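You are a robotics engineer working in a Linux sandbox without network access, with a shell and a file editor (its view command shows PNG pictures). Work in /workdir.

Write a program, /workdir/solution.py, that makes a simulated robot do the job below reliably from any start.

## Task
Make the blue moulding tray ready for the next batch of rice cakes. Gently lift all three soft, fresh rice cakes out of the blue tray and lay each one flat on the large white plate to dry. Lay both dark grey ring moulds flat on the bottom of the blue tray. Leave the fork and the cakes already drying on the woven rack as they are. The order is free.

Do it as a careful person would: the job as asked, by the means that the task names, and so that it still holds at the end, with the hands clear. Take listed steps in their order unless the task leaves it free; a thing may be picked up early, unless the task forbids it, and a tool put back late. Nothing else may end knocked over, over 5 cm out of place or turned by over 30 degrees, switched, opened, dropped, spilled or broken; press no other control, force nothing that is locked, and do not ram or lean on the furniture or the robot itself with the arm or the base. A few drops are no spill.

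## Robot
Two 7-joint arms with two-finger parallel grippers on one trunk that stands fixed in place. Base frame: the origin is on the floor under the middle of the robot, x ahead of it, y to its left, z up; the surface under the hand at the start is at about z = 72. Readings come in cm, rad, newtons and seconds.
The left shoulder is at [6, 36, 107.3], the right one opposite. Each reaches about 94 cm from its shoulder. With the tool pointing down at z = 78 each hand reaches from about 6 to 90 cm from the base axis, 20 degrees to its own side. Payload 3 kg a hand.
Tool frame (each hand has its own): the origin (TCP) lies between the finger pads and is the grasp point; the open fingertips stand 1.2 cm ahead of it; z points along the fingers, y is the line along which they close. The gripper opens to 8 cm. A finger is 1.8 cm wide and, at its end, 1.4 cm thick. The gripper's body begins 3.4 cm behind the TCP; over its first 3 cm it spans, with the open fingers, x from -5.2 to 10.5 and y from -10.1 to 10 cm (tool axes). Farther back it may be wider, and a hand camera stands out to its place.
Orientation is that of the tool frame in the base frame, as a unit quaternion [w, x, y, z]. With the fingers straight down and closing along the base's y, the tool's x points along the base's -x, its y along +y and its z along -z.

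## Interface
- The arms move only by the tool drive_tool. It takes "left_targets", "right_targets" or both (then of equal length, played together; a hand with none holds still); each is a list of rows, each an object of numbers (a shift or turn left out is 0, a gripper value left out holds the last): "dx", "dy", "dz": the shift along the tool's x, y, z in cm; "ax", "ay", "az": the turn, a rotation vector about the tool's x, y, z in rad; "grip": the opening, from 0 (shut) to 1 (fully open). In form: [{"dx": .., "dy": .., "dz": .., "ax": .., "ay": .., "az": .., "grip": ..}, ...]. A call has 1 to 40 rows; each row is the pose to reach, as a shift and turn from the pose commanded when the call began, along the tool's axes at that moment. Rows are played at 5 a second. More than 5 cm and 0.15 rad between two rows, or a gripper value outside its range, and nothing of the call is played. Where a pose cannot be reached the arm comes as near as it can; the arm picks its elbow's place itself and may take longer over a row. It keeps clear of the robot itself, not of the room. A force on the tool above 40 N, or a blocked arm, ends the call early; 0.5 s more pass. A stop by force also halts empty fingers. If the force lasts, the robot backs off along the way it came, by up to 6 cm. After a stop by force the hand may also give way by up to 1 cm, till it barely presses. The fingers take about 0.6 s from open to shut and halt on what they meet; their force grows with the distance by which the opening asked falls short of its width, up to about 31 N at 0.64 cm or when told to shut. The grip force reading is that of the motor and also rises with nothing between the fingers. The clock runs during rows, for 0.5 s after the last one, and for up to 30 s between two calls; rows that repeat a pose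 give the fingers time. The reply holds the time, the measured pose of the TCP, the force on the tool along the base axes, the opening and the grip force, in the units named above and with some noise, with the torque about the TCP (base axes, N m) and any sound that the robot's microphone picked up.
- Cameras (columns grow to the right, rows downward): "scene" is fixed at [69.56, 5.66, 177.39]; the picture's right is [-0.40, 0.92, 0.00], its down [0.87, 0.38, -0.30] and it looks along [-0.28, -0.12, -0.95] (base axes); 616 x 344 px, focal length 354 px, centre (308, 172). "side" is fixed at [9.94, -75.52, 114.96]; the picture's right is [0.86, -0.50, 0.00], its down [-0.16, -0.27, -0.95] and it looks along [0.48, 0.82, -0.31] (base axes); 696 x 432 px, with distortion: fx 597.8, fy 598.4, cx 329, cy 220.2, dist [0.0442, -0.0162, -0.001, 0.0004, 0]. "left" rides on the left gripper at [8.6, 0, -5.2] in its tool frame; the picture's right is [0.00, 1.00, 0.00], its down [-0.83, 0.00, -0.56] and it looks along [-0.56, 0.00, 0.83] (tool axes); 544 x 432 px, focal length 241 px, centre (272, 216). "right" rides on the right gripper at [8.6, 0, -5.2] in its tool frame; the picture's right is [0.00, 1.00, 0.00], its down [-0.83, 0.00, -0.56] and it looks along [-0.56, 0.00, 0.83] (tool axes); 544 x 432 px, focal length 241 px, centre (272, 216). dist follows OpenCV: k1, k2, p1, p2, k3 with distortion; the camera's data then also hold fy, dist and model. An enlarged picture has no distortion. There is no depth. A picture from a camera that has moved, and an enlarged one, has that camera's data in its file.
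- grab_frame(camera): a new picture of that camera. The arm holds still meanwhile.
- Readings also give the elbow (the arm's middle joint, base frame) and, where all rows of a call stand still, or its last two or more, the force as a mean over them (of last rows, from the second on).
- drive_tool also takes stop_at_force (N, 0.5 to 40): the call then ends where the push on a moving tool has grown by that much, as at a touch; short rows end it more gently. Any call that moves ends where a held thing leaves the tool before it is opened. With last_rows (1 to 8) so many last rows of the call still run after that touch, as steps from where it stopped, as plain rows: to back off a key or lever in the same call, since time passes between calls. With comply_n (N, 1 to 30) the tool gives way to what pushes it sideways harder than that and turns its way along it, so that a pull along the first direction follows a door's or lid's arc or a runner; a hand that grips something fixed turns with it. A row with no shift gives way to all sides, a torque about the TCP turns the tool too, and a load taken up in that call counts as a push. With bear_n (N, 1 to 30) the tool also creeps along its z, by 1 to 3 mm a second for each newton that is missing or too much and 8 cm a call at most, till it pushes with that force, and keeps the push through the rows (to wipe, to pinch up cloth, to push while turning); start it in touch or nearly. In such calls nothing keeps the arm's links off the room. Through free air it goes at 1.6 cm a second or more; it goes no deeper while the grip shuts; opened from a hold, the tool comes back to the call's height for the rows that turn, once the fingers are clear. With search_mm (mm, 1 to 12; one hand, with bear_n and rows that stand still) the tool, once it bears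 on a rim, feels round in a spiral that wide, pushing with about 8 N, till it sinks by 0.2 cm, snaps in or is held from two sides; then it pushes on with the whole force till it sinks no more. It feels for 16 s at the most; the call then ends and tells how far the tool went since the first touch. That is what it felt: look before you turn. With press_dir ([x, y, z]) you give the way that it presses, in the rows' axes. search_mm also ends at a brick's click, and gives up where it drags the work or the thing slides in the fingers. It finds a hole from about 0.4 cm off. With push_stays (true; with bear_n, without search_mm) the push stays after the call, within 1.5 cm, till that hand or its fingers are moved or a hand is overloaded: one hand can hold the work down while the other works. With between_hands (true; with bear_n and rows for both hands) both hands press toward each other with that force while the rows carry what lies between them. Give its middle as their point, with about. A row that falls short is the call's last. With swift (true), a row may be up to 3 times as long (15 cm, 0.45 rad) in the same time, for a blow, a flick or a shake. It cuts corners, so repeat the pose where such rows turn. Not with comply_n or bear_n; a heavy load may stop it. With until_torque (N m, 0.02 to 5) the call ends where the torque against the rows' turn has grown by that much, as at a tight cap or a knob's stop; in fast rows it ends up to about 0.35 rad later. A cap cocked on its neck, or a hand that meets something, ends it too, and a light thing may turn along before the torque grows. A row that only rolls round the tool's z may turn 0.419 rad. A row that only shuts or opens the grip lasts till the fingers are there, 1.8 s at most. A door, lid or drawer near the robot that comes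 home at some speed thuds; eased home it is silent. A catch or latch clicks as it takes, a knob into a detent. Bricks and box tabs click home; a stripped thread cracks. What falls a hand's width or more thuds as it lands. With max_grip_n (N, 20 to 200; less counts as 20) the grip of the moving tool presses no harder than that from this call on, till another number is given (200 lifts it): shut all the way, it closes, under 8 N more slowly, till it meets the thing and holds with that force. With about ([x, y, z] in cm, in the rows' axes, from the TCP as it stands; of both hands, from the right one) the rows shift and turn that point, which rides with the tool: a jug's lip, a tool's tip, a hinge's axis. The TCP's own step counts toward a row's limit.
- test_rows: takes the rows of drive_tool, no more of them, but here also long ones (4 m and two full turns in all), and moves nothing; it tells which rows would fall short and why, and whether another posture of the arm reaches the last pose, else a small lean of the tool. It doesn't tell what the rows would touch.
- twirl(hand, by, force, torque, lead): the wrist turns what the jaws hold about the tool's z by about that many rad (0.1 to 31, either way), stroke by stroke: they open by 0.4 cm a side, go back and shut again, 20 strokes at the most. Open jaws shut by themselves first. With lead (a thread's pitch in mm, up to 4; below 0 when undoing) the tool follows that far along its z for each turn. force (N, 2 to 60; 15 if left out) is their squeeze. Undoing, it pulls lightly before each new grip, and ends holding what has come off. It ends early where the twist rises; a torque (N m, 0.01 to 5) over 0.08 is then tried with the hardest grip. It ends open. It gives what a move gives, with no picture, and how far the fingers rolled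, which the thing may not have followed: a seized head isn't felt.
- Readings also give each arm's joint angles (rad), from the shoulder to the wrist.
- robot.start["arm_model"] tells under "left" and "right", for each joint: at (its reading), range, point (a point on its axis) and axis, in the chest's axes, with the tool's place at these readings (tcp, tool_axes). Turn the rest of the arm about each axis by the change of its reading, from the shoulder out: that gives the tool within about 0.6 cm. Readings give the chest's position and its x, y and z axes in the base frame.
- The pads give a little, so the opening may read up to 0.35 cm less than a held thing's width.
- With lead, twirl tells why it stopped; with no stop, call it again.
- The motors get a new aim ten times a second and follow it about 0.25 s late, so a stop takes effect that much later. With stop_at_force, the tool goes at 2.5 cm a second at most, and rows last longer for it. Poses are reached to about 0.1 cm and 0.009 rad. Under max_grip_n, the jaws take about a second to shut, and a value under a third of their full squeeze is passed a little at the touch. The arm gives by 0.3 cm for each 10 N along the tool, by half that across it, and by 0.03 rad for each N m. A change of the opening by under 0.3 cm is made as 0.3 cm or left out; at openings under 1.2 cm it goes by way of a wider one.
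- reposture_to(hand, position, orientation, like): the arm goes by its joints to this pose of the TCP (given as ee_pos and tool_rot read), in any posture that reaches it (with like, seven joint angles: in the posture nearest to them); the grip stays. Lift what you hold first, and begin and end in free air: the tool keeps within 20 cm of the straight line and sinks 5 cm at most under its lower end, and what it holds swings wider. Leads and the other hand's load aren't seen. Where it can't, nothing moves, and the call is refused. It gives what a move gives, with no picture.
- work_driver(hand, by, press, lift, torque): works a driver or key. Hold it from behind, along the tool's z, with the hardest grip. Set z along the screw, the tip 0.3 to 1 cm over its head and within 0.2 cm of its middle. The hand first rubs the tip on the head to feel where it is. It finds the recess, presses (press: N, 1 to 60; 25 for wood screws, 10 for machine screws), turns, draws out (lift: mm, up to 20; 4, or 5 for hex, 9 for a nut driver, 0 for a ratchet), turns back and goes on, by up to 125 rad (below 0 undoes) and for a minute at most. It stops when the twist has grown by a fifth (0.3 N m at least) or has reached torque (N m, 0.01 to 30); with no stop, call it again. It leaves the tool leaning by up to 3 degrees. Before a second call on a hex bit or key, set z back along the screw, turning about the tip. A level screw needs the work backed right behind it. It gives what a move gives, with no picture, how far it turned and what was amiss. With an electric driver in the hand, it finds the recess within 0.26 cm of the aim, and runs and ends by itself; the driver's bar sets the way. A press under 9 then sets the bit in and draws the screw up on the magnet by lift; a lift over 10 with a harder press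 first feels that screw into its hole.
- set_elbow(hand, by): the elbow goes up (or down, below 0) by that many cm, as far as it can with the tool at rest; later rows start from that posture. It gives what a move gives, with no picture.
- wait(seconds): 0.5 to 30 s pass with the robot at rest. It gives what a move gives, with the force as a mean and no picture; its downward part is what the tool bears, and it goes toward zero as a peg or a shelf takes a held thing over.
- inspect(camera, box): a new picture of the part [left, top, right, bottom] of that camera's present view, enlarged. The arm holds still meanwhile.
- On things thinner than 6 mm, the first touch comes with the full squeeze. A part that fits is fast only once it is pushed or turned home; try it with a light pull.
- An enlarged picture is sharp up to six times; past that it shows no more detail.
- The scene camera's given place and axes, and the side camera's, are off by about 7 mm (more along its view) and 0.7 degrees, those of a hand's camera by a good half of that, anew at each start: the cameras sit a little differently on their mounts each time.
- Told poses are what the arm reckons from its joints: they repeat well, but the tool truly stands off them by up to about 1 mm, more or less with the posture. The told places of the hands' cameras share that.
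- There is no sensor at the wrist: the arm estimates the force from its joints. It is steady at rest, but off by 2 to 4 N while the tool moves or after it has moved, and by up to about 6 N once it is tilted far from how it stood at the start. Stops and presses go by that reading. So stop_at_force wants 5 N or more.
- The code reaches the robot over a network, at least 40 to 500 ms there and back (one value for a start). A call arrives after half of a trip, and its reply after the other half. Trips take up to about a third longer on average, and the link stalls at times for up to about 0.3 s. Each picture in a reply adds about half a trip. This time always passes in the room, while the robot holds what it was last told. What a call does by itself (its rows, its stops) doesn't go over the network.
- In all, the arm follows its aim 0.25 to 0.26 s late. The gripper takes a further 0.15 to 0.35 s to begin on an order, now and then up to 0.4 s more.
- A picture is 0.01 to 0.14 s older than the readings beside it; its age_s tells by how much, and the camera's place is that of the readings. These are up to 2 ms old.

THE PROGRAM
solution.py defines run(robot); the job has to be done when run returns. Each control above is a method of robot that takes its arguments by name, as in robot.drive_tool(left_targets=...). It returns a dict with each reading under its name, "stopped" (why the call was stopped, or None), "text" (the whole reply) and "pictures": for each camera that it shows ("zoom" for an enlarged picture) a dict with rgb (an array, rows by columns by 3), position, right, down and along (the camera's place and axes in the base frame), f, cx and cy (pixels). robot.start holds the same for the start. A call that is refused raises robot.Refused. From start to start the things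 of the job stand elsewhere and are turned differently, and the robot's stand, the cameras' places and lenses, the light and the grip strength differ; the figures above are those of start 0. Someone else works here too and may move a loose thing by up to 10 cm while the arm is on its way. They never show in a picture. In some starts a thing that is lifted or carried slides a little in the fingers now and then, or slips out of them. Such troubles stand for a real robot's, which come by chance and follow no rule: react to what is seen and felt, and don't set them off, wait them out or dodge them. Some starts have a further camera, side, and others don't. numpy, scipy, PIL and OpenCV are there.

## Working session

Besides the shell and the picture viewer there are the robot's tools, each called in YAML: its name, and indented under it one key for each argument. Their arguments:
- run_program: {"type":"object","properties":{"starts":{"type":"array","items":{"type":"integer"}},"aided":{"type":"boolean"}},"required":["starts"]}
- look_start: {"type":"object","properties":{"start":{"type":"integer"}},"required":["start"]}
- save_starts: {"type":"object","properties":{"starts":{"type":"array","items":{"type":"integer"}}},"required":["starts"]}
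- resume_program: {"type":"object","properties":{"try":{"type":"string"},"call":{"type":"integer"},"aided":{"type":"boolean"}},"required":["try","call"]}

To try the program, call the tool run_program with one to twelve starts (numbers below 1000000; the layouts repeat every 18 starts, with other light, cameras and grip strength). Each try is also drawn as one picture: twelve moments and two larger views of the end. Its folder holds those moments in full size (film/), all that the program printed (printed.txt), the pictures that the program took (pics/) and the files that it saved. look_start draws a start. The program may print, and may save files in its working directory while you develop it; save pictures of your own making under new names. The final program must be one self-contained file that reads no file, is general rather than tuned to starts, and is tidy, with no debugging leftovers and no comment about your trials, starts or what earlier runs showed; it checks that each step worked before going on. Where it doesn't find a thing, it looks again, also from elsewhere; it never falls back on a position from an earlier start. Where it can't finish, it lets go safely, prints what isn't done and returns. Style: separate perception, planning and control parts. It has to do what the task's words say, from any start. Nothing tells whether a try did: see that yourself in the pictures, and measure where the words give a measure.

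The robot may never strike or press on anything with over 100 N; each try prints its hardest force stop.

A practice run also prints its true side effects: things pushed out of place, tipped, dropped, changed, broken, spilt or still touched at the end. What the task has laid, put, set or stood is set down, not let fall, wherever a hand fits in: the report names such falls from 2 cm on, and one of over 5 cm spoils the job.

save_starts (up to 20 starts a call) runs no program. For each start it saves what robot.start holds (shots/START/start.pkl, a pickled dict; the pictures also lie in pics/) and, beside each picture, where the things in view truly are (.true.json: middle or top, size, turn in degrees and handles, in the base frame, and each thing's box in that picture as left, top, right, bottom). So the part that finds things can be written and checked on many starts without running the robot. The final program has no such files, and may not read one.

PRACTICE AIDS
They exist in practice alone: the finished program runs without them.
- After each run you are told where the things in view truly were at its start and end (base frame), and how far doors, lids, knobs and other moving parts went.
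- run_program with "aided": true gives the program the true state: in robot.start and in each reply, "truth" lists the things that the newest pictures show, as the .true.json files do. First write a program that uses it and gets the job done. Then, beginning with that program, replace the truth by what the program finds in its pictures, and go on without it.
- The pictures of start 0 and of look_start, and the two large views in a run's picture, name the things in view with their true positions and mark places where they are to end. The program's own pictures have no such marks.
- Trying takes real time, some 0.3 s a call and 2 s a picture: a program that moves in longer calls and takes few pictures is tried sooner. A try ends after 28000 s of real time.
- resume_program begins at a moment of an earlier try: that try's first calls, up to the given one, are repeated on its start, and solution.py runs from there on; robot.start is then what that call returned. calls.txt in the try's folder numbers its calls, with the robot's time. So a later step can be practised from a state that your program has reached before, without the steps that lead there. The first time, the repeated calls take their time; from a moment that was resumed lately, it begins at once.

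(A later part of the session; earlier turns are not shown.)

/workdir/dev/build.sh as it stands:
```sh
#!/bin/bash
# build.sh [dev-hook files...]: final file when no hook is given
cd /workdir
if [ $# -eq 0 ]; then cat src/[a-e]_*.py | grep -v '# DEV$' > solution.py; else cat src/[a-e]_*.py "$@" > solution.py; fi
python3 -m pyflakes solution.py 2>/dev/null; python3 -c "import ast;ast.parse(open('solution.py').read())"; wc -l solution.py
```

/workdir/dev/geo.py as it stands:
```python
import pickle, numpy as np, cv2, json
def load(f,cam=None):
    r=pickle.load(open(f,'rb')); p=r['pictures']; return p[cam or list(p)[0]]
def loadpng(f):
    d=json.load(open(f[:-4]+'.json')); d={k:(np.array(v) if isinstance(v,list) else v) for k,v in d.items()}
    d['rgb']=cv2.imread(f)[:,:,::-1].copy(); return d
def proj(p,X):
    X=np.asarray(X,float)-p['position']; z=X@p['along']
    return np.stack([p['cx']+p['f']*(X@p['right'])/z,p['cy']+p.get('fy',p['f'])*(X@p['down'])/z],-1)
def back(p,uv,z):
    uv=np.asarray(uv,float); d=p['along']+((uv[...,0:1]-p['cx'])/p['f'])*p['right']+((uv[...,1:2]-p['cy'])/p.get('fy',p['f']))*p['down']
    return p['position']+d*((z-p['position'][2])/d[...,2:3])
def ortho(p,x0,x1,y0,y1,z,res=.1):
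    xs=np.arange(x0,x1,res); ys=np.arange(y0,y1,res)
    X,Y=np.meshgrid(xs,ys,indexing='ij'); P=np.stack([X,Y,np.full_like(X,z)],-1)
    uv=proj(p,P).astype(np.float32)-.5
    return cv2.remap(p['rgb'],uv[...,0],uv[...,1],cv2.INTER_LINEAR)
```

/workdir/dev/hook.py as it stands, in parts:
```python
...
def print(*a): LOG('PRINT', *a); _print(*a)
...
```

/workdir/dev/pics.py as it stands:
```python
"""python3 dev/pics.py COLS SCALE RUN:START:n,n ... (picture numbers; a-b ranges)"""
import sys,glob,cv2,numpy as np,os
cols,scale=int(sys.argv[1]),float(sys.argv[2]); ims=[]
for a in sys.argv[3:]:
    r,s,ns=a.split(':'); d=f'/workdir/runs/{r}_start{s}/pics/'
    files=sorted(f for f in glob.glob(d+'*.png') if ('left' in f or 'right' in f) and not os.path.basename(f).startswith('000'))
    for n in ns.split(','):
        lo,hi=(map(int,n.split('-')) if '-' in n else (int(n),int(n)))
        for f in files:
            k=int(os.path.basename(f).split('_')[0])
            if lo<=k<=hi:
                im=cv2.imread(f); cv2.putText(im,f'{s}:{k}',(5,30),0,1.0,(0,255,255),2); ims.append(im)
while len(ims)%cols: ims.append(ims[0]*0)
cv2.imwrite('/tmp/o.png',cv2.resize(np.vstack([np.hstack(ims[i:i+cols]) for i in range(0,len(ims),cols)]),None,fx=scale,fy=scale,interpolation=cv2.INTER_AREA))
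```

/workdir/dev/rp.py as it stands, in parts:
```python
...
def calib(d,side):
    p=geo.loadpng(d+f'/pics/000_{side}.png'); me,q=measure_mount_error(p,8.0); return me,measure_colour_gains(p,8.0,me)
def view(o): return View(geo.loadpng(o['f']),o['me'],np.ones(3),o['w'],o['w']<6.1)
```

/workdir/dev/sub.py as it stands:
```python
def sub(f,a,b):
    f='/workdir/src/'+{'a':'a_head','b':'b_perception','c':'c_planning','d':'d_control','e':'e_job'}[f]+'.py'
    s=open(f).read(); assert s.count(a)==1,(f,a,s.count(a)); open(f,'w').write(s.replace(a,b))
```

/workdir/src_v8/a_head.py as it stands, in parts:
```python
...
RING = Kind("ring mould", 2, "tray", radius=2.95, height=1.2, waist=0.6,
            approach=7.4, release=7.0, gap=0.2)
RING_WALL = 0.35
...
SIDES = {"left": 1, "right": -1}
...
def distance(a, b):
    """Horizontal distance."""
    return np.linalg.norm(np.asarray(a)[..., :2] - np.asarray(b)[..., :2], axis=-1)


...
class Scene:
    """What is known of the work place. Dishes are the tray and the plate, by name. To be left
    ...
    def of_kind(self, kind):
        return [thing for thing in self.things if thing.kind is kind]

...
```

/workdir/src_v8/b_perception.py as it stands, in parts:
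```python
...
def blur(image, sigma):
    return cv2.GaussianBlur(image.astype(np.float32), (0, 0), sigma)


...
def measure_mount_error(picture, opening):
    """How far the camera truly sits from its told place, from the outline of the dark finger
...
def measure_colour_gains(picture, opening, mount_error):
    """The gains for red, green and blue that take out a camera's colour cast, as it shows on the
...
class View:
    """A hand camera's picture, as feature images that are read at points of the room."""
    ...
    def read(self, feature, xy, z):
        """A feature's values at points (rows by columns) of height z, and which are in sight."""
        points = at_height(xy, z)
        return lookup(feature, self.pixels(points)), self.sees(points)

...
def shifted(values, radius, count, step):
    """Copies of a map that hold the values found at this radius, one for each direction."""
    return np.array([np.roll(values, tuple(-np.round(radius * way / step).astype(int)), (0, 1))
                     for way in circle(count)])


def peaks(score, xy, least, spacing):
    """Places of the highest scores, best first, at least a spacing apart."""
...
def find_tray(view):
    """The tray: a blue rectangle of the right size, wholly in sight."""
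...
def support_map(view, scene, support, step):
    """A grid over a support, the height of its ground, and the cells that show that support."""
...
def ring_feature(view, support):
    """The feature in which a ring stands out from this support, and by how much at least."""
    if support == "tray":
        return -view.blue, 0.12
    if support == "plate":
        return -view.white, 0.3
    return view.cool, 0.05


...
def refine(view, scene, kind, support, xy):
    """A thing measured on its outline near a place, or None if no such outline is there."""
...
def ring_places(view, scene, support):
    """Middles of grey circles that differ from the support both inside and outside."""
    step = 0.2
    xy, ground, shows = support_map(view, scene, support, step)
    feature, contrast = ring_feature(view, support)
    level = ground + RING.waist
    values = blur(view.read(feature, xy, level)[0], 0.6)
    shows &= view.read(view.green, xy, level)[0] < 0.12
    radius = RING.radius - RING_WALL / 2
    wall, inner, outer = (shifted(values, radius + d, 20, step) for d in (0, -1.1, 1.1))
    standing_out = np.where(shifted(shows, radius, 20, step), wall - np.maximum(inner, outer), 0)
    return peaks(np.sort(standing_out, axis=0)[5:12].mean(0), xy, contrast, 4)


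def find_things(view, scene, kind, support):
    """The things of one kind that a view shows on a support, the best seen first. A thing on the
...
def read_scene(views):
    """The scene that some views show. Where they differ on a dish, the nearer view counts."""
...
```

View /tmp/o.png

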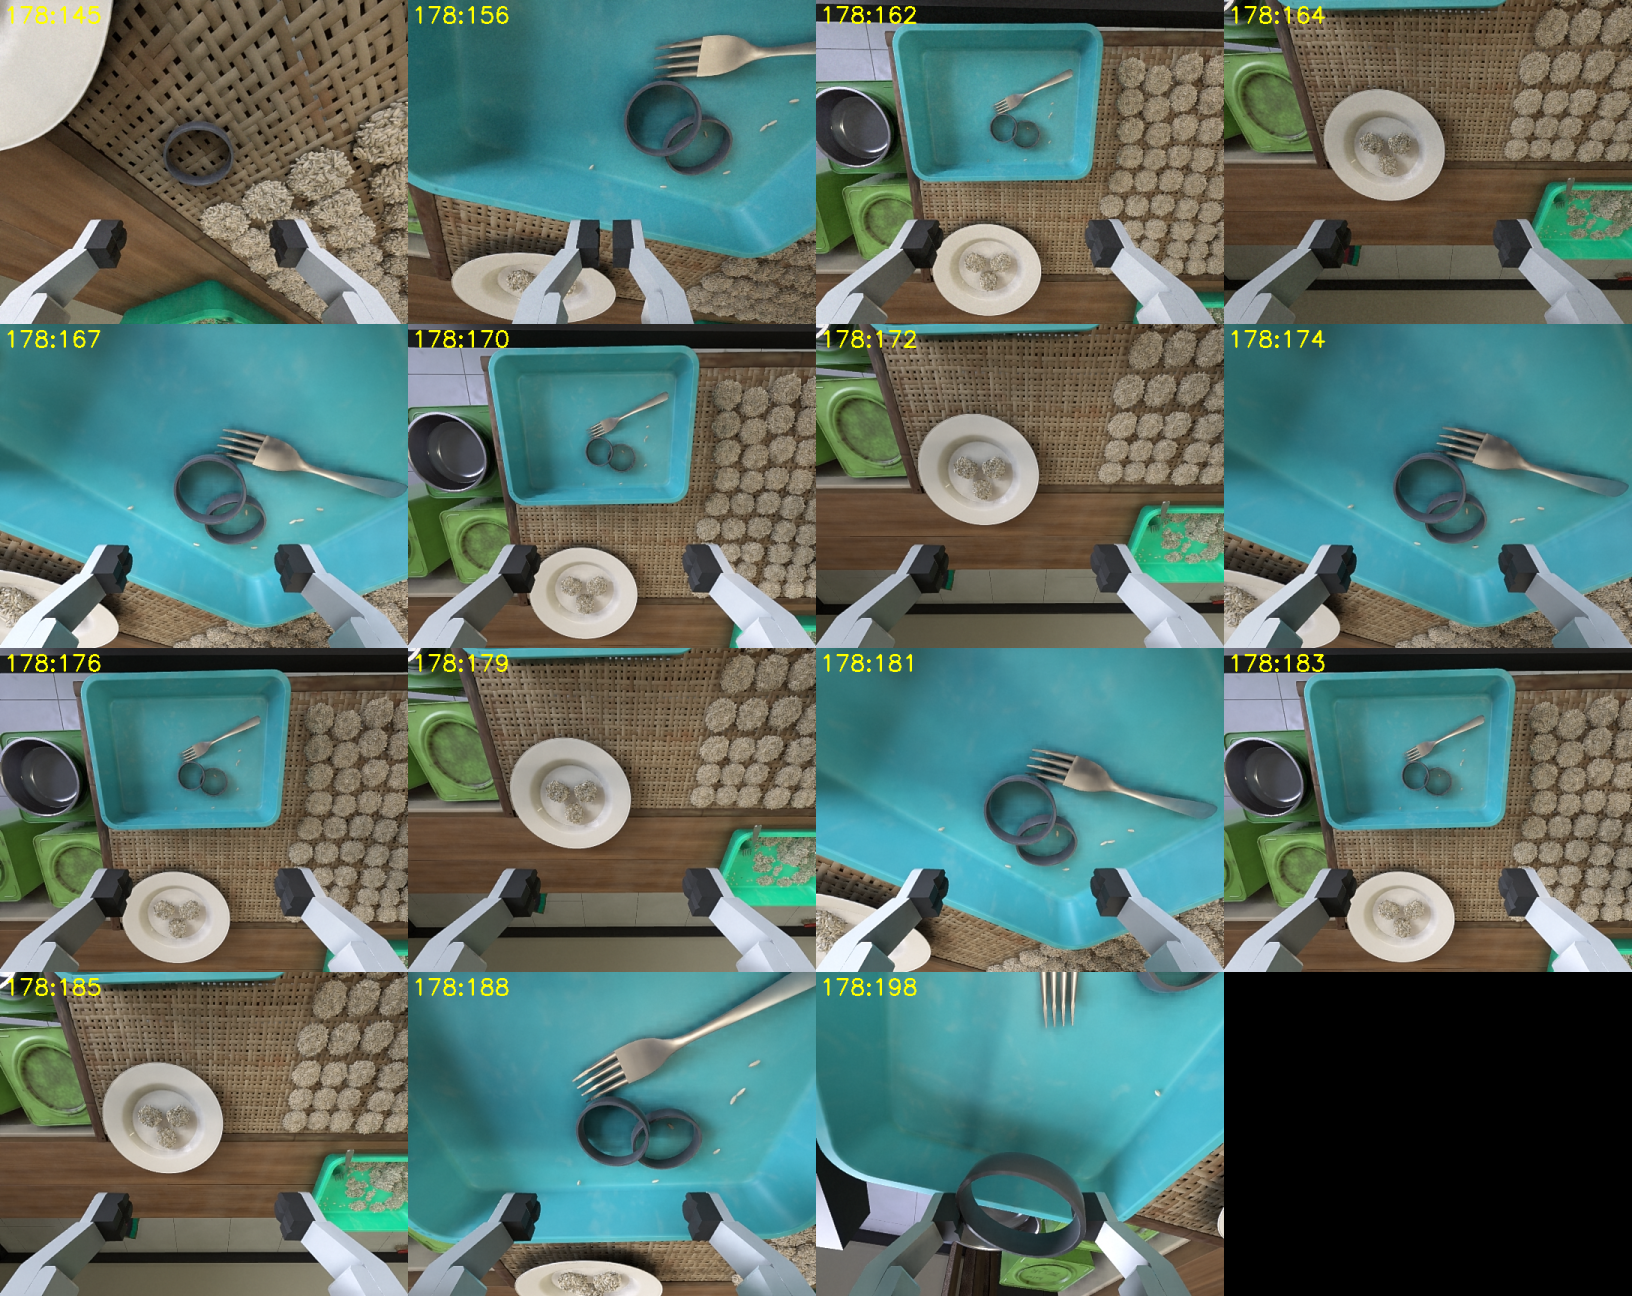

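```bash
cd /workdir; cat dev/rp.py; cat dev/sub.py; cat runs/077_start178/pics/167_right.json; sed -n 350,397p solution.py | head -5; grep -n "def robust_solve" -A45 src/b_perception.py
```

```text
"""replay helpers: the looks of a run with their readings"""
import sys,glob,re,ast,os; sys.path.insert(0,'/workdir/dev')
import geo,numpy as np
def LOG(*a): pass
exec(''.join(open(f).read() for f in sorted(glob.glob('/workdir/src/[a-e]_*.py'))))
np.set_printoptions(precision=2,suppress=True,linewidth=200)
def looks(d):
    fs=[f for f in sorted(glob.glob(d+'/pics/*.png')) if not os.path.basename(f).startswith('000')]
    L=open(d+'/log.txt').read().split('\n'); w={'l':8.,'r':8.}; out=[]; me={}
    for i,l in enumerate(L):
        m=re.match(r'\d+ t [\d.]+ ([lr]) .* w ([\d.]+) ',l)
        if m: w[m.group(1)]=float(m.group(2))
        m=re.match(r'(\d+) LOOK (\w+) (.*)',l)
        if m:
            h=m.group(2)[0]
            mm=re.search(r'measure_mount_error \(array\(\[(.*?)\]\), np.float64\((.*?)\)',L[i+1])
            if mm: me.setdefault(h,[]).append((float(mm.group(2)),[float(x) for x in mm.group(1).split(',')]))
            out.append(dict(n=int(m.group(1)),side=m.group(2),w=w[h],truth=ast.literal_eval(m.group(3)),me=np.array(max(me[h])[1]) if h in me else None,nxt=L[i+1:i+4]))
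    assert len(out)==len(fs),(d,len(out),len(fs))
    for o,f in zip(out,fs):
        o['f']=f; o['z']=geo.loadpng(f)['position'][2]
    for o in out:
        if o['me'] is None: o['me']=np.array(max(me[o['side'][0]])[1])
    return out
def calib(d,side):
    p=geo.loadpng(d+f'/pics/000_{side}.png'); me,q=measure_mount_error(p,8.0); return me,measure_colour_gains(p,8.0,me)
def view(o): return View(geo.loadpng(o['f']),o['me'],np.ones(3),o['w'],o['w']<6.1)
def sub(f,a,b):
    f='/workdir/src/'+{'a':'a_head','b':'b_perception','c':'c_planning','d':'d_control','e':'e_job'}[f]+'.py'
    s=open(f).read(); assert s.count(a)==1,(f,a,s.count(a)); open(f,'w').write(s.replace(a,b))
{"position": [31.14, -13.93, 86.02], "right": [-0.6771, 0.7358, -0.0022], "down": [0.6081, 0.5612, 0.5615], "along": [0.4144, 0.3788, -0.8275], "f": 240.6, "cx": 272.0, "cy": 216.0, "age_s": 0.022}    weights = fall ** 2 * near_peak + 1e-12
    offsets = (weights * steps[2:-2]).sum(1) / weights.sum(1)
    seen = seen.all(1)
    return offsets, seen & (fall.max(1) > least), seen

150:def robust_solve(terms, offsets, found, tolerance, stiffness=0.01):
151-    """Least squares that ignores stray offsets. Gives the solution and the rows that agree."""
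152-    weights = found.astype(float)
153-    damping = np.diag(np.broadcast_to(stiffness, terms.shape[1]))
154-    for scale in (8, 4, 2, 1.4, 1, 1):
155-        solution = np.linalg.solve(terms.T * weights @ terms + damping, terms.T * weights @ offsets)
156-        misses = offsets - terms @ solution
157-        weights = found / (1 + (misses / (scale * tolerance)) ** 2) ** 2
158-    return solution, found & (np.abs(misses) < 2 * tolerance)
159-
160-
161-def shifted(values, radius, count, step):
162-    """Copies of a map that hold the values found at this radius, one for each direction."""
163-    return np.array([np.roll(values, tuple(-np.round(radius * way / step).astype(int)), (0, 1))
164-                     for way in circle(count)])
165-
166-
167-def peaks(score, xy, least, spacing):
168-    """Places of the highest scores, best first, at least a spacing apart."""
169-    score, places = score.copy(), []
170-    while score.max() > least:
171-        places.append(xy[np.unravel_index(score.argmax(), score.shape)])
172-        score[distance(xy, places[-1]) < spacing] = least
173-    return places
174-
175-
176-def track_tray(view, tray):
177-    """The tray's pose refined on its edges, or None if the edges in sight are not there."""
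178-    for span in (1.5, 0.8):
179-        points, normals = tray.outline()
180-        offsets, found, seen = edge_offsets(view, view.blue, points, normals, TRAY_RIM_Z,
181-                                            span, 0.05)
182-        arms = points - tray.xy
183-        turn = (arms[:, 0] * normals[:, 1] - arms[:, 1] * normals[:, 0]) / 10
184-        rise = (view.slant(points, TRAY_RIM_Z) * normals).sum(1)
185-        change, agree = robust_solve(np.column_stack([normals, turn, rise]), offsets, found, 0.15,
186-                                     [2.0, 2.0, 2.0, 5.0])
187-        if agree.sum() < max(0.6 * seen.sum(), 8):
188-            return None
189-        tray = Tray(tray.xy + change[:2], tray.yaw + change[2] / 10)
190-    return tray
191-
192-
193-def find_tray(view):
194-    """The tray: a blue rectangle of the right size, wholly in sight."""
195-    step = 0.3
```

```bash
cd /workdir; cat > /tmp/t1.py <<'E'
exec(open('/workdir/dev/rp.py').read())
d='/workdir/runs/077_start178'
cal={s:calib(d,s) for s in SIDES}
def V(n,s): return View(geo.loadpng(f'{d}/pics/{n:03d}_{s}.png'),*cal[s],8.0)
for a,b,c,s in ((162,164,167,'left'),(170,172,174,'right'),(176,179,181,'right'),(183,185,188,'right')):
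    sc=read_scene([V(a,s),V(b,s)])
    print([(t.kind.name,t.xy,round(t.match,2)) for t in sc.of_kind(RING)])
    v=V(c,'right')
    pl=ring_places(v,sc,'tray'); print(' places',pl)
    print(' close',[(t.xy,t.match) for t in find_things(v,sc,RING,'tray')])
E
python3 /tmp/t1.py
```

```text
[('ring mould', array([38.91, -3.32]), np.float64(0.96)), ('ring mould', array([37.56, -8.1 ]), np.float64(0.94))]
 places [array([38.76, -2.76])]
 close [(array([38.78, -2.76]), np.float64(0.9583333333333334))]
[('ring mould', array([38.78, -2.9 ]), np.float64(0.96)), ('ring mould', array([37.5 , -7.71]), np.float64(0.9))]
 places [array([38.7 , -2.95])]
 close [(array([38.8 , -2.75]), np.float64(0.9583333333333334))]
[('ring mould', array([38.8 , -2.87]), np.float64(0.96)), ('ring mould', array([37.49, -7.71]), np.float64(0.92))]
 places [array([38.71, -2.96])]
 close [(array([38.78, -2.76]), np.float64(0.9583333333333334))]
[('ring mould', array([38.81, -2.92]), np.float64(0.94)), ('ring mould', array([37.52, -7.73]), np.float64(0.92))]
 places [array([38.73, -2.82]), array([37.93, -7.62])]
 close [(array([38.08, -7.47]), np.float64(1.0)), (array([38.8 , -2.84]), np.float64(0.9375))]
```

```bash
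cd /workdir; cat >> /tmp/t1.py <<'E'
print('---- seeded')
for a,b,c,s in ((162,164,167,'left'),(170,172,174,'right'),(176,179,181,'right'),(183,185,188,'right')):
    sc=read_scene([V(a,s),V(b,s)])
    v=V(c,'right')
    for t in sc.of_kind(RING):
        r=refine(v,sc,RING,'tray',t.xy); print(c,t.xy,r and (r.xy,r.match))
    # score by level
    step=0.2
    xy, ground, shows = support_map(v, sc, 'tray', step)
    feature, contrast = ring_feature(v, 'tray')
    for up in (0,0.4,0.7,1.0):
        level = ground + RING.waist+up
        values = blur(v.read(feature, xy, level)[0], 0.6)
        sh = shows& (v.read(v.green, xy, level)[0] < 0.12)
        radius = RING.radius - RING_WALL / 2
        wall, inner, outer = (shifted(values, radius + d, 20, step) for d in (0, -1.1, 1.1))
        so = np.where(shifted(sh, radius, 20, step), wall - np.maximum(inner, outer), 0)
        S=np.sort(so, axis=0)[5:12].mean(0)
        print('  up',up,[(p,round(float(S[distance(xy,p)<0.01][0]),3)) for p in peaks(S,xy,0.03,4)[:3]])
E
python3 /tmp/t1.py | sed -n '/seeded/,$p'
```

```text
---- seeded
167 [38.91 -3.32] (array([38.78, -2.76]), np.float64(0.9583333333333334))
167 [37.56 -8.1 ] (array([37.62, -7.66]), np.float64(0.75))
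  up 0 [(array([38.76, -2.76]), 0.236), (array([37.56, -7.36]), 0.114)]
  up 0.4 [(array([38.56, -3.16]), 0.267), (array([37.56, -7.36]), 0.179)]
  up 0.7 [(array([38.36, -3.56]), 0.255), (array([37.36, -7.56]), 0.229)]
  up 1.0 [(array([37.16, -7.76]), 0.287), (array([38.16, -3.76]), 0.246)]
174 [38.78 -2.9 ] (array([38.8 , -2.75]), np.float64(0.9583333333333334))
174 [37.5  -7.71] (array([37.95, -6.92]), np.float64(1.0))
  up 0 [(array([38.7 , -2.95]), 0.248), (array([37.9 , -7.15]), 0.107)]
  up 0.4 [(array([38.5 , -3.15]), 0.275), (array([37.5 , -7.55]), 0.176)]
  up 0.7 [(array([38.3 , -3.55]), 0.264), (array([37.3 , -7.55]), 0.246)]
  up 1.0 [(array([37.3 , -7.75]), 0.284), (array([38.1 , -3.75]), 0.243), (array([33.3 , -3.75]), 0.035)]
181 [38.8  -2.87] (array([38.78, -2.76]), np.float64(0.9375))
181 [37.49 -7.71] (array([37.93, -6.95]), np.float64(1.0))
  up 0 [(array([38.71, -2.96]), 0.243), (array([37.91, -7.16]), 0.114)]
  up 0.4 [(array([38.51, -3.16]), 0.261), (array([37.51, -7.36]), 0.168)]
  up 0.7 [(array([38.31, -3.56]), 0.25), (array([37.31, -7.56]), 0.244)]
  up 1.0 [(array([37.31, -7.76]), 0.262), (array([38.11, -3.76]), 0.228), (array([33.31, -3.76]), 0.033)]
188 [38.81 -2.92] (array([38.8 , -2.84]), np.float64(0.9375))
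188 [37.52 -7.73] (array([38.08, -7.47]), np.float64(1.0))
  up 0 [(array([38.73, -2.82]), 0.373), (array([37.93, -7.62]), 0.26)]
  up 0.4 [(array([38.53, -3.02]), 0.379), (array([37.73, -7.42]), 0.36)]
  up 0.7 [(array([37.53, -7.62]), 0.373), (array([38.33, -3.02]), 0.353)]
  up 1.0 [(array([37.13, -7.62]), 0.345), (array([38.13, -3.22]), 0.315)]
```

```bash
cd /workdir; python3 - <<'E'
exec(open('dev/sub.py').read())
sub('b','''    """Middles of grey circles that differ from the support both inside and outside."""
''','''    """Middles of grey circles that differ from the support both inside and outside. In the tray
    a ring may lie propped on the other one, so it is sought a little higher there."""
''')
sub('b','''    level = ground + RING.waist
    values = blur(view.read(feature, xy, level)[0], 0.6)
''','''    level = ground + RING.waist + 0.4 * (support == "tray")
    values = blur(view.read(feature, xy, level)[0], 0.6)
''')
E
python3 /tmp/t1.py | sed '/seeded/,$d'
cat > /tmp/t2.py <<'E'
import sys,glob,os,multiprocessing as mp
sys.path.insert(0,'/workdir/dev')
import geo,numpy as np,cv2
cv2.setNumThreads(1)
def load(dirn):
    g={'LOG':lambda *a:None,'__name__':'__main__'}
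    exec(''.join(open(f).read() for f in sorted(glob.glob(f'/workdir/{dirn}/[a-e]_*.py'))),g); return g
O,N=load('src_v8'),load('src')
def job(d):
    out=[];n=0;tot=0
    cal={}
    for s in ('left','right'):
        p=geo.loadpng(d+f'/pics/000_{s}.png'); me,q=O['measure_mount_error'](p,8.0); cal[s]=(me,O['measure_colour_gains'](p,8.0,me))
    tray=None
    for f in sorted(glob.glob(d+'/pics/*.png')):
        b=os.path.basename(f)
        if b.startswith('000'): continue
        s=b[4:-4]
        if s not in cal: continue
        p=geo.loadpng(f); v=O['View'](p,*cal[s],8.0)
        if p['position'][2]>105:
            t=O['find_tray'](v)
            tray=t or tray
        if tray is None or O['distance'](p['position'],tray.xy)>28: continue
        r=[]
        for G in (O,N):
            sc=G['Scene'](); sc.dishes['tray']=G['Tray'](tray.xy,tray.yaw)
            r.append(sorted([tuple(np.round(t.xy,2))+(round(t.match,2),) for t in G['find_things'](v,sc,G['RING'],'tray')]))
        n+=1;tot+=len(r[0])
        same=len(r[0])==len(r[1]) and all(min(np.hypot(a[0]-b[0],a[1]-b[1]) for b in r[1])<0.2 for a in r[0])
        if not same: out.append((f[14:],round(p['position'][2]),[tuple(map(float,x)) for x in r[0]],[tuple(map(float,x)) for x in r[1]]))
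    return n,tot,out
ds=sorted(glob.glob('/workdir/runs/077_*'))+[d for d in sorted(glob.glob('/workdir/runs/0[56]*_start1[4-7]*'))]
ds=[d for d in ds if os.path.exists(d+'/pics/000_left.png') and len(glob.glob(d+'/pics/*.png'))>30]
print(len(ds))
with mp.Pool(os.cpu_count()) as P: R=P.map(job,ds,1)
print(sum(r[0] for r in R),sum(r[1] for r in R))
for r in R:
    for o in r[2]: print(o)
E
nproc; time python3 /tmp/t2.py
```

```text
[('ring mould', array([38.91, -3.32]), np.float64(0.96)), ('ring mould', array([37.56, -8.1 ]), np.float64(0.94))]
 places [array([38.56, -3.16]), array([37.56, -7.36])]
 close [(array([37.93, -6.9 ]), np.float64(0.9791666666666666)), (array([38.78, -2.76]), np.float64(0.9583333333333334))]
[('ring mould', array([37.5 , -7.71]), np.float64(0.9))]
 places [array([38.5 , -3.15]), array([37.5 , -7.55])]
 close [(array([37.95, -6.92]), np.float64(1.0)), (array([38.79, -2.75]), np.float64(0.9583333333333334))]
[('ring mould', array([38.79, -2.88]), np.float64(0.96)), ('ring mould', array([37.49, -7.71]), np.float64(0.92))]
 places [array([38.51, -3.16]), array([37.51, -7.36])]
 close [(array([37.93, -6.95]), np.float64(1.0)), (array([38.78, -2.76]), np.float64(0.9375))]
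[('ring mould', array([37.52, -7.73]), np.float64(0.92))]
 places [array([38.53, -3.02]), array([37.73, -7.42])]
 close [(array([38.08, -7.48]), np.float64(1.0)), (array([38.8 , -2.84]), np.float64(0.9375))]
2
24
708 116
('077_start178/pics/167_right.png', 86, [(38.78, -2.76, 0.96)], [(37.93, -6.9, 0.98), (38.78, -2.76, 0.96)])
('077_start178/pics/170_right.png', 112, [(37.5, -7.71, 0.9), (38.78, -2.9, 0.96)], [(37.5, -7.71, 0.9)])
('077_start178/pics/174_right.png', 86, [(38.8, -2.75, 0.96)], [(37.95, -6.92, 1.0), (38.79, -2.75, 0.96)])
('077_start178/pics/181_right.png', 86, [(38.78, -2.76, 0.96)], [(37.93, -6.95, 1.0), (38.78, -2.76, 0.94)])
('077_start178/pics/183_right.png', 112, [(37.52, -7.73, 0.92), (38.81, -2.92, 0.94)], [(37.52, -7.73, 0.92)])
real	0m37.823s
user	1m8.404s
sys	0m2.593s
```

```bash
cd /workdir; diff -r src_v8 src; cat > /tmp/t3.py <<'E'
exec(open('/workdir/dev/rp.py').read())
d='/workdir/runs/077_start178'
cal={s:calib(d,s) for s in SIDES}
def V(n,s): return View(geo.loadpng(f'{d}/pics/{n:03d}_{s}.png'),*cal[s],8.0)
for a,b,s in ((162,164,'left'),(170,172,'right'),(176,179,'right'),(183,185,'right')):
    sc=read_scene([V(a,s),V(b,s)])
    v=V(a,s) if find_tray(V(a,s)) else V(b,s)
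    step=0.2
    xy, ground, shows = support_map(v, sc, 'tray', step)
    feature, contrast = ring_feature(v, 'tray')
    print(a)
    for up in (0,0.4,0.7):
        level = ground + RING.waist+up
        values = blur(v.read(feature, xy, level)[0], 0.6)
        sh = shows& (v.read(v.green, xy, level)[0] < 0.12)
        radius = RING.radius - RING_WALL / 2
        wall, inner, outer = (shifted(values, radius + d, 20, step) for d in (0, -1.1, 1.1))
        so = np.where(shifted(sh, radius, 20, step), wall - np.maximum(inner, outer), 0)
        S=np.sort(so, axis=0)[5:12].mean(0)
        print('  up',up,[(p,round(float(S[distance(xy,p)<0.01][0]),3)) for p in peaks(S,xy,0.03,4)[:3]])
E
python3 /tmp/t3.py
```

```text
diff -r src_v8/b_perception.py src/b_perception.py
331c331,332
<     """Middles of grey circles that differ from the support both inside and outside."""
---
>     """Middles of grey circles that differ from the support both inside and outside. In the tray
>     a ring may lie propped on the other one, so it is sought a little higher there."""
335c336
<     level = ground + RING.waist
---
>     level = ground + RING.waist + 0.4 * (support == "tray")
162
  up 0 [(array([37.76, -7.96]), 0.201), (array([38.96, -3.16]), 0.135)]
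  up 0.4 [(array([37.56, -7.96]), 0.204), (array([38.96, -3.16]), 0.128)]
  up 0.7 [(array([37.56, -7.96]), 0.199), (array([38.76, -3.16]), 0.12)]
170
  up 0 [(array([37.5 , -7.55]), 0.224), (array([38.9 , -2.75]), 0.126)]
  up 0.4 [(array([37.5 , -7.55]), 0.231), (array([38.7 , -2.75]), 0.12)]
  up 0.7 [(array([37.5 , -7.55]), 0.228), (array([38.7 , -2.75]), 0.117)]
176
  up 0 [(array([37.51, -7.56]), 0.222), (array([38.91, -2.76]), 0.128)]
  up 0.4 [(array([37.51, -7.56]), 0.228), (array([38.71, -2.76]), 0.122)]
  up 0.7 [(array([37.51, -7.56]), 0.224), (array([38.71, -2.76]), 0.12)]
183
  up 0 [(array([37.53, -7.62]), 0.226), (array([38.93, -2.82]), 0.125)]
  up 0.4 [(array([37.53, -7.62]), 0.231), (array([38.73, -2.82]), 0.12)]
  up 0.7 [(array([37.53, -7.62]), 0.229), (array([38.73, -2.82]), 0.117)]
```

```bash
cd /workdir; cat > /tmp/t4.py <<'E'
import sys,glob,os,multiprocessing as mp,pickle
sys.path.insert(0,'/workdir/dev')
import geo,numpy as np,cv2
cv2.setNumThreads(1)
def LOG(*a): pass
exec(''.join(open(f).read() for f in sorted(glob.glob('/workdir/src/[a-e]_*.py'))))
def job(d):
    out=[]; cal={}
    for s in ('left','right'):
        p=geo.loadpng(d+f'/pics/000_{s}.png'); me,q=measure_mount_error(p,8.0); cal[s]=(me,measure_colour_gains(p,8.0,me))
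    tray=None
    for f in sorted(glob.glob(d+'/pics/*.png')):
        b=os.path.basename(f)
        if b.startswith('000'): continue
        s=b[4:-4]
        if s not in cal: continue
        p=geo.loadpng(f); v=View(p,*cal[s],8.0)
        if p['position'][2]>105: tray=find_tray(v) or tray
        if tray is None or distance(p['position'],tray.xy)>28 or p['position'][2]<84: continue
        sc=Scene(); sc.dishes['tray']=tray
        step=0.2
        xy, ground, shows = support_map(v, sc, 'tray', step)
        feature, contrast = ring_feature(v, 'tray')
        level = ground + RING.waist+0.4
        values = blur(v.read(feature, xy, level)[0], 0.6)
        sh = shows& (v.read(v.green, xy, level)[0] < 0.12)
        radius = RING.radius - RING_WALL / 2
        wall, inner, outer = (shifted(values, radius + d_, 20, step) for d_ in (0, -1.1, 1.1))
        so = np.where(shifted(sh, radius, 20, step), wall - np.maximum(inner, outer), 0)
        S=np.sort(so, axis=0)[5:12].mean(0)
        for q in peaks(S,xy,0.03,4)[:6]:
            r=refine(v,sc,RING,'tray',q)
            out.append((float(S[distance(xy,q)<0.01][0]),round(float(r.match),2) if r else 0,f[14:],round(p['position'][2]),np.round(q,1)))
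    return out
ds=[d for d in sorted(glob.glob('/workdir/runs/0*_start*')) if os.path.exists(d+'/pics/000_left.png') and len(glob.glob(d+'/pics/*.png'))>30]
print(len(ds))
with mp.Pool(2) as P: R=sum(P.map(job,ds,1),[])
pickle.dump(R,open('/tmp/R.pkl','wb'))
s=np.array([r[0] for r in R]); m=np.array([r[1] for r in R])
edges=[0.03,0.04,0.05,0.06,0.07,0.08,0.09,0.1,0.12,0.14,0.16,0.2,0.3,2]
for lo,hi in zip(edges,edges[1:]):
    k=(s>=lo)&(s<hi); print(lo,hi,k.sum(),'pass refine',(m[k]>0).sum(),'match>0.8',(m[k]>0.8).sum())
for r in sorted(R,key=lambda r:-r[0]):
    if 0.05<r[0]<0.14 and r[1]>0: print(round(r[0],3),*r[1:])
E
time python3 /tmp/t4.py | head -80
```

```text
191
0.03 0.04 94 pass refine 18 match>0.8 0
0.04 0.05 24 pass refine 11 match>0.8 0
0.05 0.06 14 pass refine 7 match>0.8 3
0.06 0.07 7 pass refine 4 match>0.8 0
0.07 0.08 5 pass refine 2 match>0.8 1
0.08 0.09 12 pass refine 7 match>0.8 2
0.09 0.1 5 pass refine 5 match>0.8 1
0.1 0.12 11 pass refine 10 match>0.8 5
0.12 0.14 10 pass refine 10 match>0.8 4
0.14 0.16 16 pass refine 15 match>0.8 7
0.16 0.2 94 pass refine 94 match>0.8 88
0.2 0.3 505 pass refine 505 match>0.8 485
0.3 2 439 pass refine 439 match>0.8 421
0.14 0.77 020_start63/pics/200_left.png 112 [39.3 -1. ]
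0.139 0.96 077_start178/pics/210_right.png 112 [38.9 -2.8]
0.135 0.62 022_start65/pics/165_left.png 86 [34.4 -6.3]
0.133 0.46 016_start55/pics/342_right.png 86 [ 34.1 -17.5]
0.131 0.98 077_start178/pics/139_right.png 112 [38.9 -2.8]
0.13 0.48 024_start90/pics/183_left.png 86 [34.2 -7.7]
0.129 0.62 022_start65/pics/174_left.png 86 [34.4 -6.3]
0.128 0.96 077_start178/pics/162_left.png 112 [39.  -3.2]
0.122 0.96 077_start178/pics/176_right.png 112 [38.7 -2.8]
0.121 0.52 075_start152/pics/178_left.png 88 [ 43.9 -15.4]
0.12 0.96 077_start178/pics/170_right.png 112 [38.7 -2.8]
0.12 0.92 077_start178/pics/183_right.png 112 [38.7 -2.8]
0.115 0.85 019_start49/pics/195_left.png 112 [46.1  3.1]
0.114 0.92 019_start49/pics/293_right.png 112 [46.6  4.3]
0.108 0.54 038_start135/pics/156_left.png 86 [33.4 -7.1]
0.108 0.46 022_start69/pics/161_left.png 86 [38.8 -6.4]
0.105 0.46 011_start42/pics/153_left.png 86 [32.9 -2.3]
0.104 0.69 038_start137/pics/332_left.png 86 [33.3 -4.9]
0.102 0.92 019_start49/pics/226_right.png 112 [46.7  4.3]
0.1 0.54 008_start22/pics/096_right.png 86 [37.8 -0.1]
0.098 0.46 022_start69/pics/152_left.png 86 [38.8 -6.4]
0.097 0.58 029_start97/pics/116_right.png 86 [ 37.3 -20.6]
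0.096 0.54 047_start152/pics/219_left.png 88 [ 44.9 -14.7]
0.096 0.6 024_start95/pics/126_left.png 86 [ 40.4 -14.2]
0.095 0.83 019_start49/pics/271_right.png 112 [46.4  4.5]
0.089 0.67 029_start81/pics/114_right.png 86 [27.5  9.5]
0.089 0.75 019_start49/pics/276_right.png 112 [46.5  4.7]
0.088 0.77 016_start54/pics/240_right.png 86 [39.9  9.6]
0.088 0.54 071_start96/pics/100_right.png 87 [ 32.6 -10. ]
0.087 0.88 019_start49/pics/315_right.png 112 [46.7  4.3]
0.086 0.88 019_start49/pics/249_right.png 112 [46.5  4.5]
0.084 0.52 022_start67/pics/155_left.png 86 [42.7 -9.1]
0.07 0.5 038_start137/pics/244_left.png 112 [41.8 -6.3]
0.07 0.94 019_start49/pics/240_right.png 86 [46.1  2.7]
0.069 0.5 023_start84/pics/123_left.png 86 [35.1 -8. ]
0.065 0.52 071_start96/pics/064_right.png 86 [ 36.8 -20.7]
0.062 0.6 038_start137/pics/173_left.png 112 [45.6 -7.6]
0.061 0.67 029_start81/pics/114_right.png 86 [30.1  2.5]
0.058 0.77 019_start49/pics/253_right.png 112 [46.6  4.7]
0.058 0.52 029_start81/pics/051_right.png 86 [46.1  5.9]
0.054 0.58 038_start137/pics/173_left.png 112 [41.2 -1. ]
0.053 0.92 019_start49/pics/285_right.png 86 [45.5  3.1]
0.053 0.6 008_start22/pics/023_right.png 86 [48.2  5.1]
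0.051 0.81 019_start49/pics/298_right.png 112 [46.5  4.7]
0.051 0.81 019_start49/pics/231_right.png 112 [46.5  4.7]
real	3m19.555s
user	6m2.791s
sys	0m16.951s
```

```bash
cd /workdir; python3 dev/pics.py 4 0.7 029:81:114 029:97:116 008:22:96 071:96:100 016:54:240 038:137:244 038:137:173 038:137:332 019:49:226 019:49:240 024:95:126 047:152:219
```

```text
(no output)
```

View /tmp/o.png

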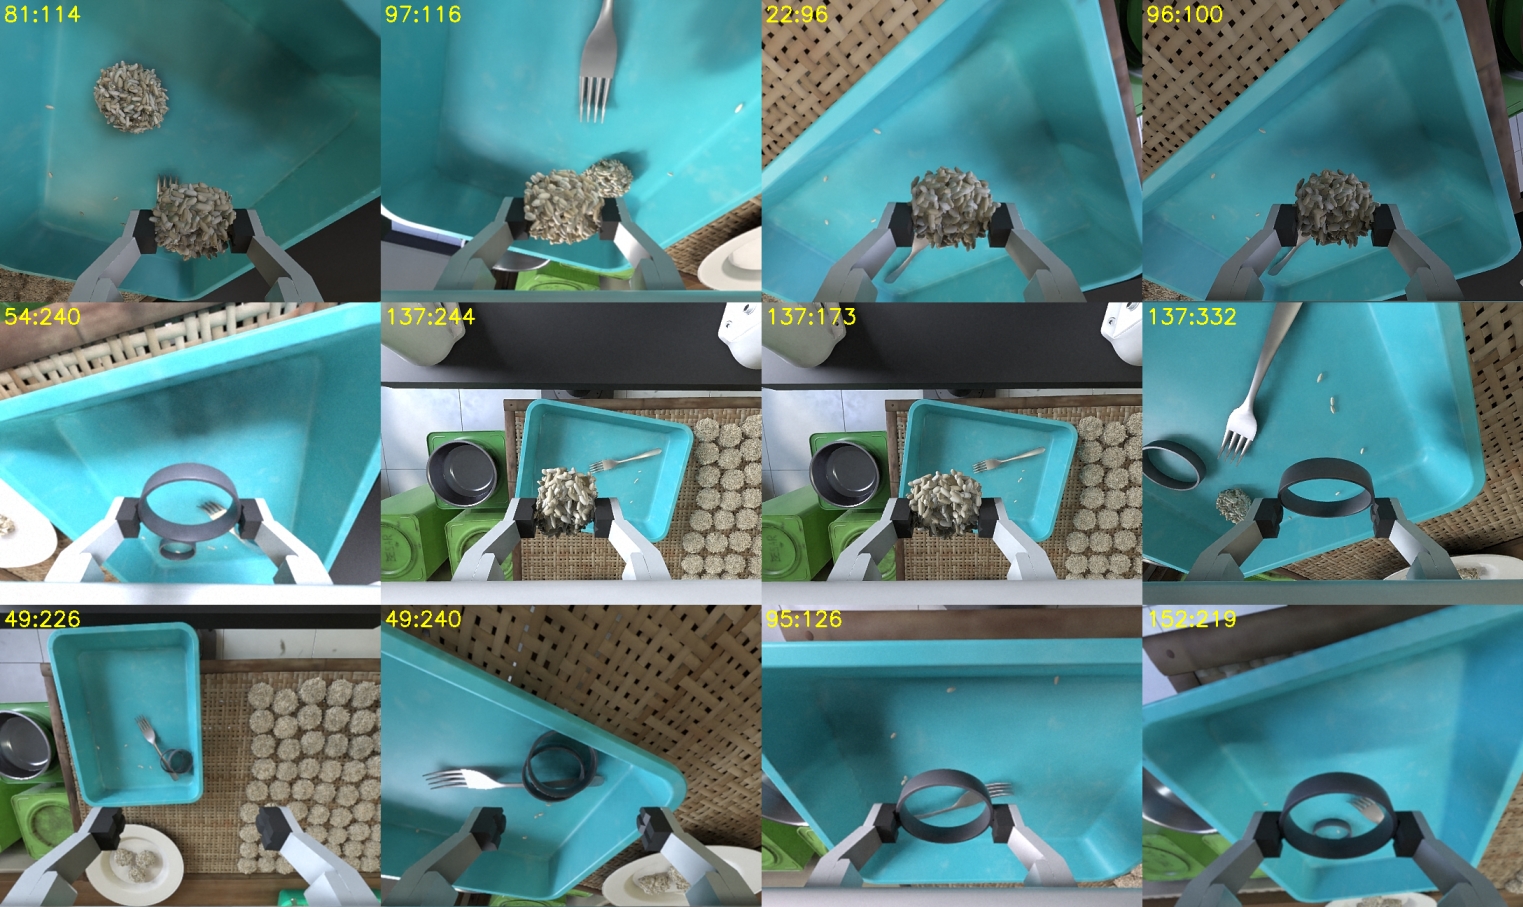

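```bash
cd /workdir; python3 - <<'E'
exec(open('dev/sub.py').read())
sub('b','''        return -view.blue, 0.12
''','''        return -view.blue, 0.08
''')
s=open('/tmp/t2.py').read()
s=s.replace("p=geo.loadpng(f); v=O['View'](p,*cal[s],8.0)\n","""p=geo.loadpng(f); v=O['View'](p,*cal[s],8.0)
        c=O['tool_pixels'](p,np.array([0.9,4.5,0.2]),cal[s][0]).astype(int)
        if p['rgb'][c[1]-3:c[1]+4,c[0]-3:c[0]+4].max(2).mean()>75 or O['shows_rice'](v) and p['position'][2]<100 and False:
            v.uncovered&=O['View'](p,*cal[s],4.1,True).uncovered&O['View'](p,*cal[s],5.9,True).uncovered
""")
s=s.replace("if tray is None or O['distance'](p['position'],tray.xy)>28: continue","if tray is None or O['distance'](p['position'],tray.xy)>28 or p['position'][2]<84: continue")
s=s.replace("ds=sorted(glob.glob('/workdir/runs/077_*'))+[d for d in sorted(glob.glob('/workdir/runs/0[56]*_start1[4-7]*'))]","ds=sorted(glob.glob('/workdir/runs/0*_start*'))")
open('/tmp/t2.py','w').write(s)
E
python3 /tmp/t1.py | sed '/seeded/,$d'; time python3 /tmp/t2.py | head -60
```

```text
[('ring mould', array([38.9 , -3.32]), np.float64(0.96)), ('ring mould', array([37.56, -8.1 ]), np.float64(0.94))]
 places [array([38.56, -3.16]), array([37.56, -7.36])]
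 close [(array([37.93, -6.9 ]), np.float64(1.0)), (array([38.78, -2.76]), np.float64(0.9583333333333334))]
[('ring mould', array([38.78, -2.9 ]), np.float64(1.0)), ('ring mould', array([37.5, -7.7]), np.float64(0.96))]
 places [array([38.5 , -3.15]), array([37.5 , -7.55])]
 close [(array([37.95, -6.92]), np.float64(1.0)), (array([38.79, -2.75]), np.float64(0.9583333333333334))]
[('ring mould', array([38.79, -2.87]), np.float64(0.98)), ('ring mould', array([37.49, -7.71]), np.float64(0.96))]
 places [array([38.51, -3.16]), array([37.51, -7.36])]
 close [(array([37.93, -6.95]), np.float64(1.0)), (array([38.78, -2.76]), np.float64(0.9583333333333334))]
[('ring mould', array([38.81, -2.91]), np.float64(0.98)), ('ring mould', array([37.52, -7.73]), np.float64(0.96))]
 places [array([38.53, -3.02]), array([37.73, -7.42])]
 close [(array([38.08, -7.48]), np.float64(1.0)), (array([38.8 , -2.84]), np.float64(0.9375))]
191
4255 1056
('010_start36/pics/146_left.png', 86, [(36.74, -5.78, 0.65)], [(36.63, -5.36, 0.65)])
('010_start36/pics/155_left.png', 86, [(36.7, -5.81, 0.65), (38.81, 7.11, 1.0)], [(36.61, -5.38, 0.69), (38.81, 7.11, 1.0)])
('011_start42/pics/162_left.png', 86, [(38.2, -13.41, 0.9), (38.78, -2.79, 1.0)], [(38.4, -13.18, 0.9), (38.78, -2.79, 1.0)])
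('016_start55/pics/342_right.png', 86, [(34.21, -18.3, 0.5)], [(34.13, -17.81, 0.46)])
('016_start55/pics/350_right.png', 86, [(34.22, -18.28, 0.52), (38.66, -2.84, 1.0)], [(34.28, -17.63, 0.52), (38.66, -2.84, 1.0)])
('019_start49/pics/226_right.png', 112, [], [(46.49, 4.4, 0.94)])
('019_start49/pics/249_right.png', 112, [], [(46.48, 4.4, 0.94)])
('019_start49/pics/271_right.png', 112, [], [(46.52, 4.38, 0.88)])
('019_start49/pics/276_right.png', 112, [], [(46.84, 4.65, 0.79)])
('019_start49/pics/285_right.png', 86, [(46.31, 3.22, 0.73)], [])
('019_start49/pics/293_right.png', 112, [], [(46.48, 4.4, 0.92)])
('019_start49/pics/315_right.png', 112, [], [(46.51, 4.4, 0.88)])
('022_start67/pics/155_left.png', 86, [(28.34, -4.9, 1.0)], [(28.35, -4.9, 1.0), (43.45, -8.95, 0.52)])
('022_start69/pics/152_left.png', 86, [], [(38.92, -7.41, 0.46)])
('022_start69/pics/161_left.png', 86, [(44.13, 7.11, 1.0)], [(38.92, -7.35, 0.46), (44.13, 7.11, 1.0)])
('032_start105/pics/150_left.png', 86, [(43.87, -3.57, 0.94)], [(43.75, -3.31, 0.96)])
('033_start101/pics/220_left.png', 86, [(33.8, -9.97, 0.67), (37.04, 2.53, 1.0)], [(33.76, -9.58, 0.62), (37.04, 2.53, 1.0)])
('034_start113/pics/155_left.png', 86, [(35.09, -14.44, 0.98)], [(34.95, -14.22, 0.94)])
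('035_start122/pics/151_left.png', 86, [(39.17, -8.18, 0.94)], [(39.04, -7.96, 0.98)])
('038_start135/pics/156_left.png', 86, [], [(33.66, -7.64, 0.54)])
('046_start147/pics/152_left.png', 88, [(38.91, -12.49, 0.62)], [(38.9, -12.15, 0.62)])
('047_start155/pics/152_left.png', 88, [(34.76, -7.98, 0.67)], [(34.85, -7.54, 0.69)])
('077_start178/pics/167_right.png', 86, [(38.78, -2.76, 0.96)], [(37.93, -6.9, 1.0), (38.78, -2.76, 0.96)])
('077_start178/pics/174_right.png', 86, [(38.8, -2.75, 0.96)], [(37.95, -6.92, 1.0), (38.79, -2.75, 0.96)])
('077_start178/pics/181_right.png', 86, [(38.78, -2.76, 0.96)], [(37.93, -6.95, 1.0), (38.78, -2.76, 0.96)])
real	5m32.387s
user	10m19.851s
sys	0m20.650s
```

```bash
cd /workdir; python3 dev/pics.py 4 0.6 022:67:155 022:69:152 022:69:161 038:135:156 010:36:146 032:105:150 046:147:152 019:49:285; cat > /tmp/t5.py <<'E'
exec(open('/workdir/dev/rp.py').read())
for d,n in (('022_start67',155),('022_start69',152),('022_start69',161),('038_start135',156),('010_start36',146),('032_start105',150),('046_start147',152),('047_start155',152),('034_start113',155)):
    d='/workdir/runs/'+d; cal={s:calib(d,s) for s in SIDES}; tray=None
    for f in sorted(glob.glob(d+'/pics/*.png')):
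        b=os.path.basename(f); k=int(b[:3]); s=b[4:-4]
        if k==0 or k>n or k<n-40 or s not in cal: continue
        p=geo.loadpng(f)
        if p['position'][2]>105: tray=find_tray(View(p,*cal[s],8.0)) or tray
    v=View(geo.loadpng(f'{d}/pics/{n}_left.png'),*cal['left'],5.7,True)
    print(d[-12:],n,[(t.xy,round(t.match,2)) for t in find_things(v,Scene({'tray':tray}),RING,'tray')])
E
python3 /tmp/t5.py
```

```text
/022_start67 155 [(array([28.55, -4.82]), np.float64(0.62))]
/022_start69 152 [(array([38.92, -7.41]), np.float64(0.46))]
/022_start69 161 [(array([44.35,  7.13]), np.float64(0.6)), (array([38.92, -7.35]), np.float64(0.46))]
038_start135 156 [(array([33.66, -7.64]), np.float64(0.54))]
/010_start36 146 [(array([36.63, -5.36]), np.float64(0.65))]
032_start105 150 [(array([43.75, -3.31]), np.float64(0.96))]
046_start147 152 [(array([ 38.9 , -12.15]), np.float64(0.62))]
047_start155 152 [(array([34.85, -7.54]), np.float64(0.69))]
034_start113 155 [(array([ 34.95, -14.22]), np.float64(0.94))]
```

View /tmp/o.png

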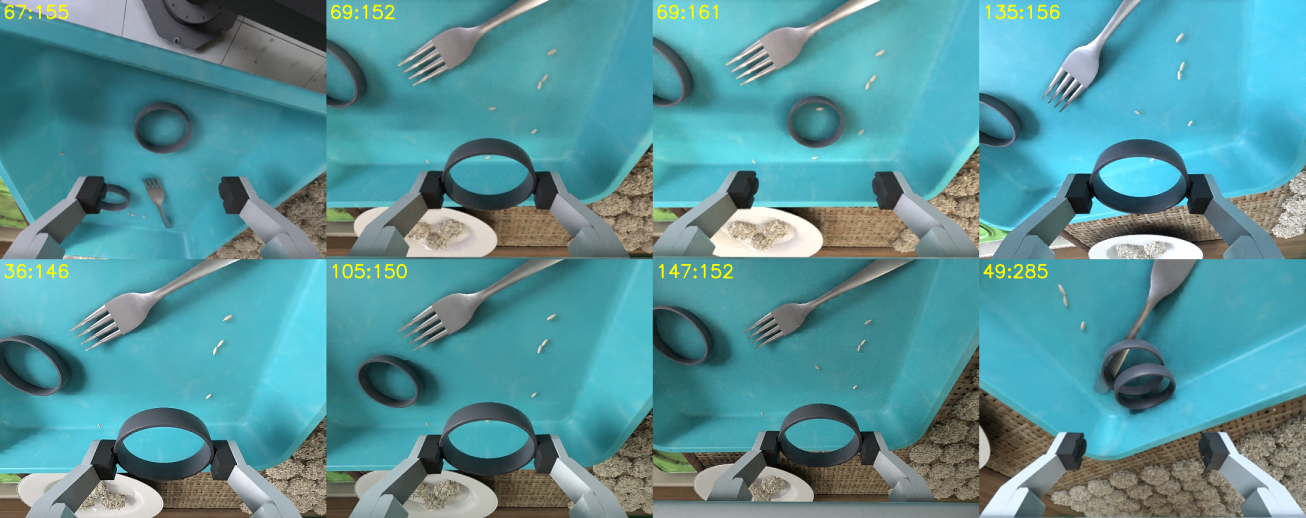

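```bash
cd /workdir; dev/build.sh; grep -c "LOG\|DEV" solution.py; awk 'length>100' solution.py | wc -l; rm -rf src_v9; cp -r src src_v9; md5sum solution.py
```

```text
1385 solution.py
0
0
b427e2a8fd13aa3b6fbe552d8976844e  solution.py
```

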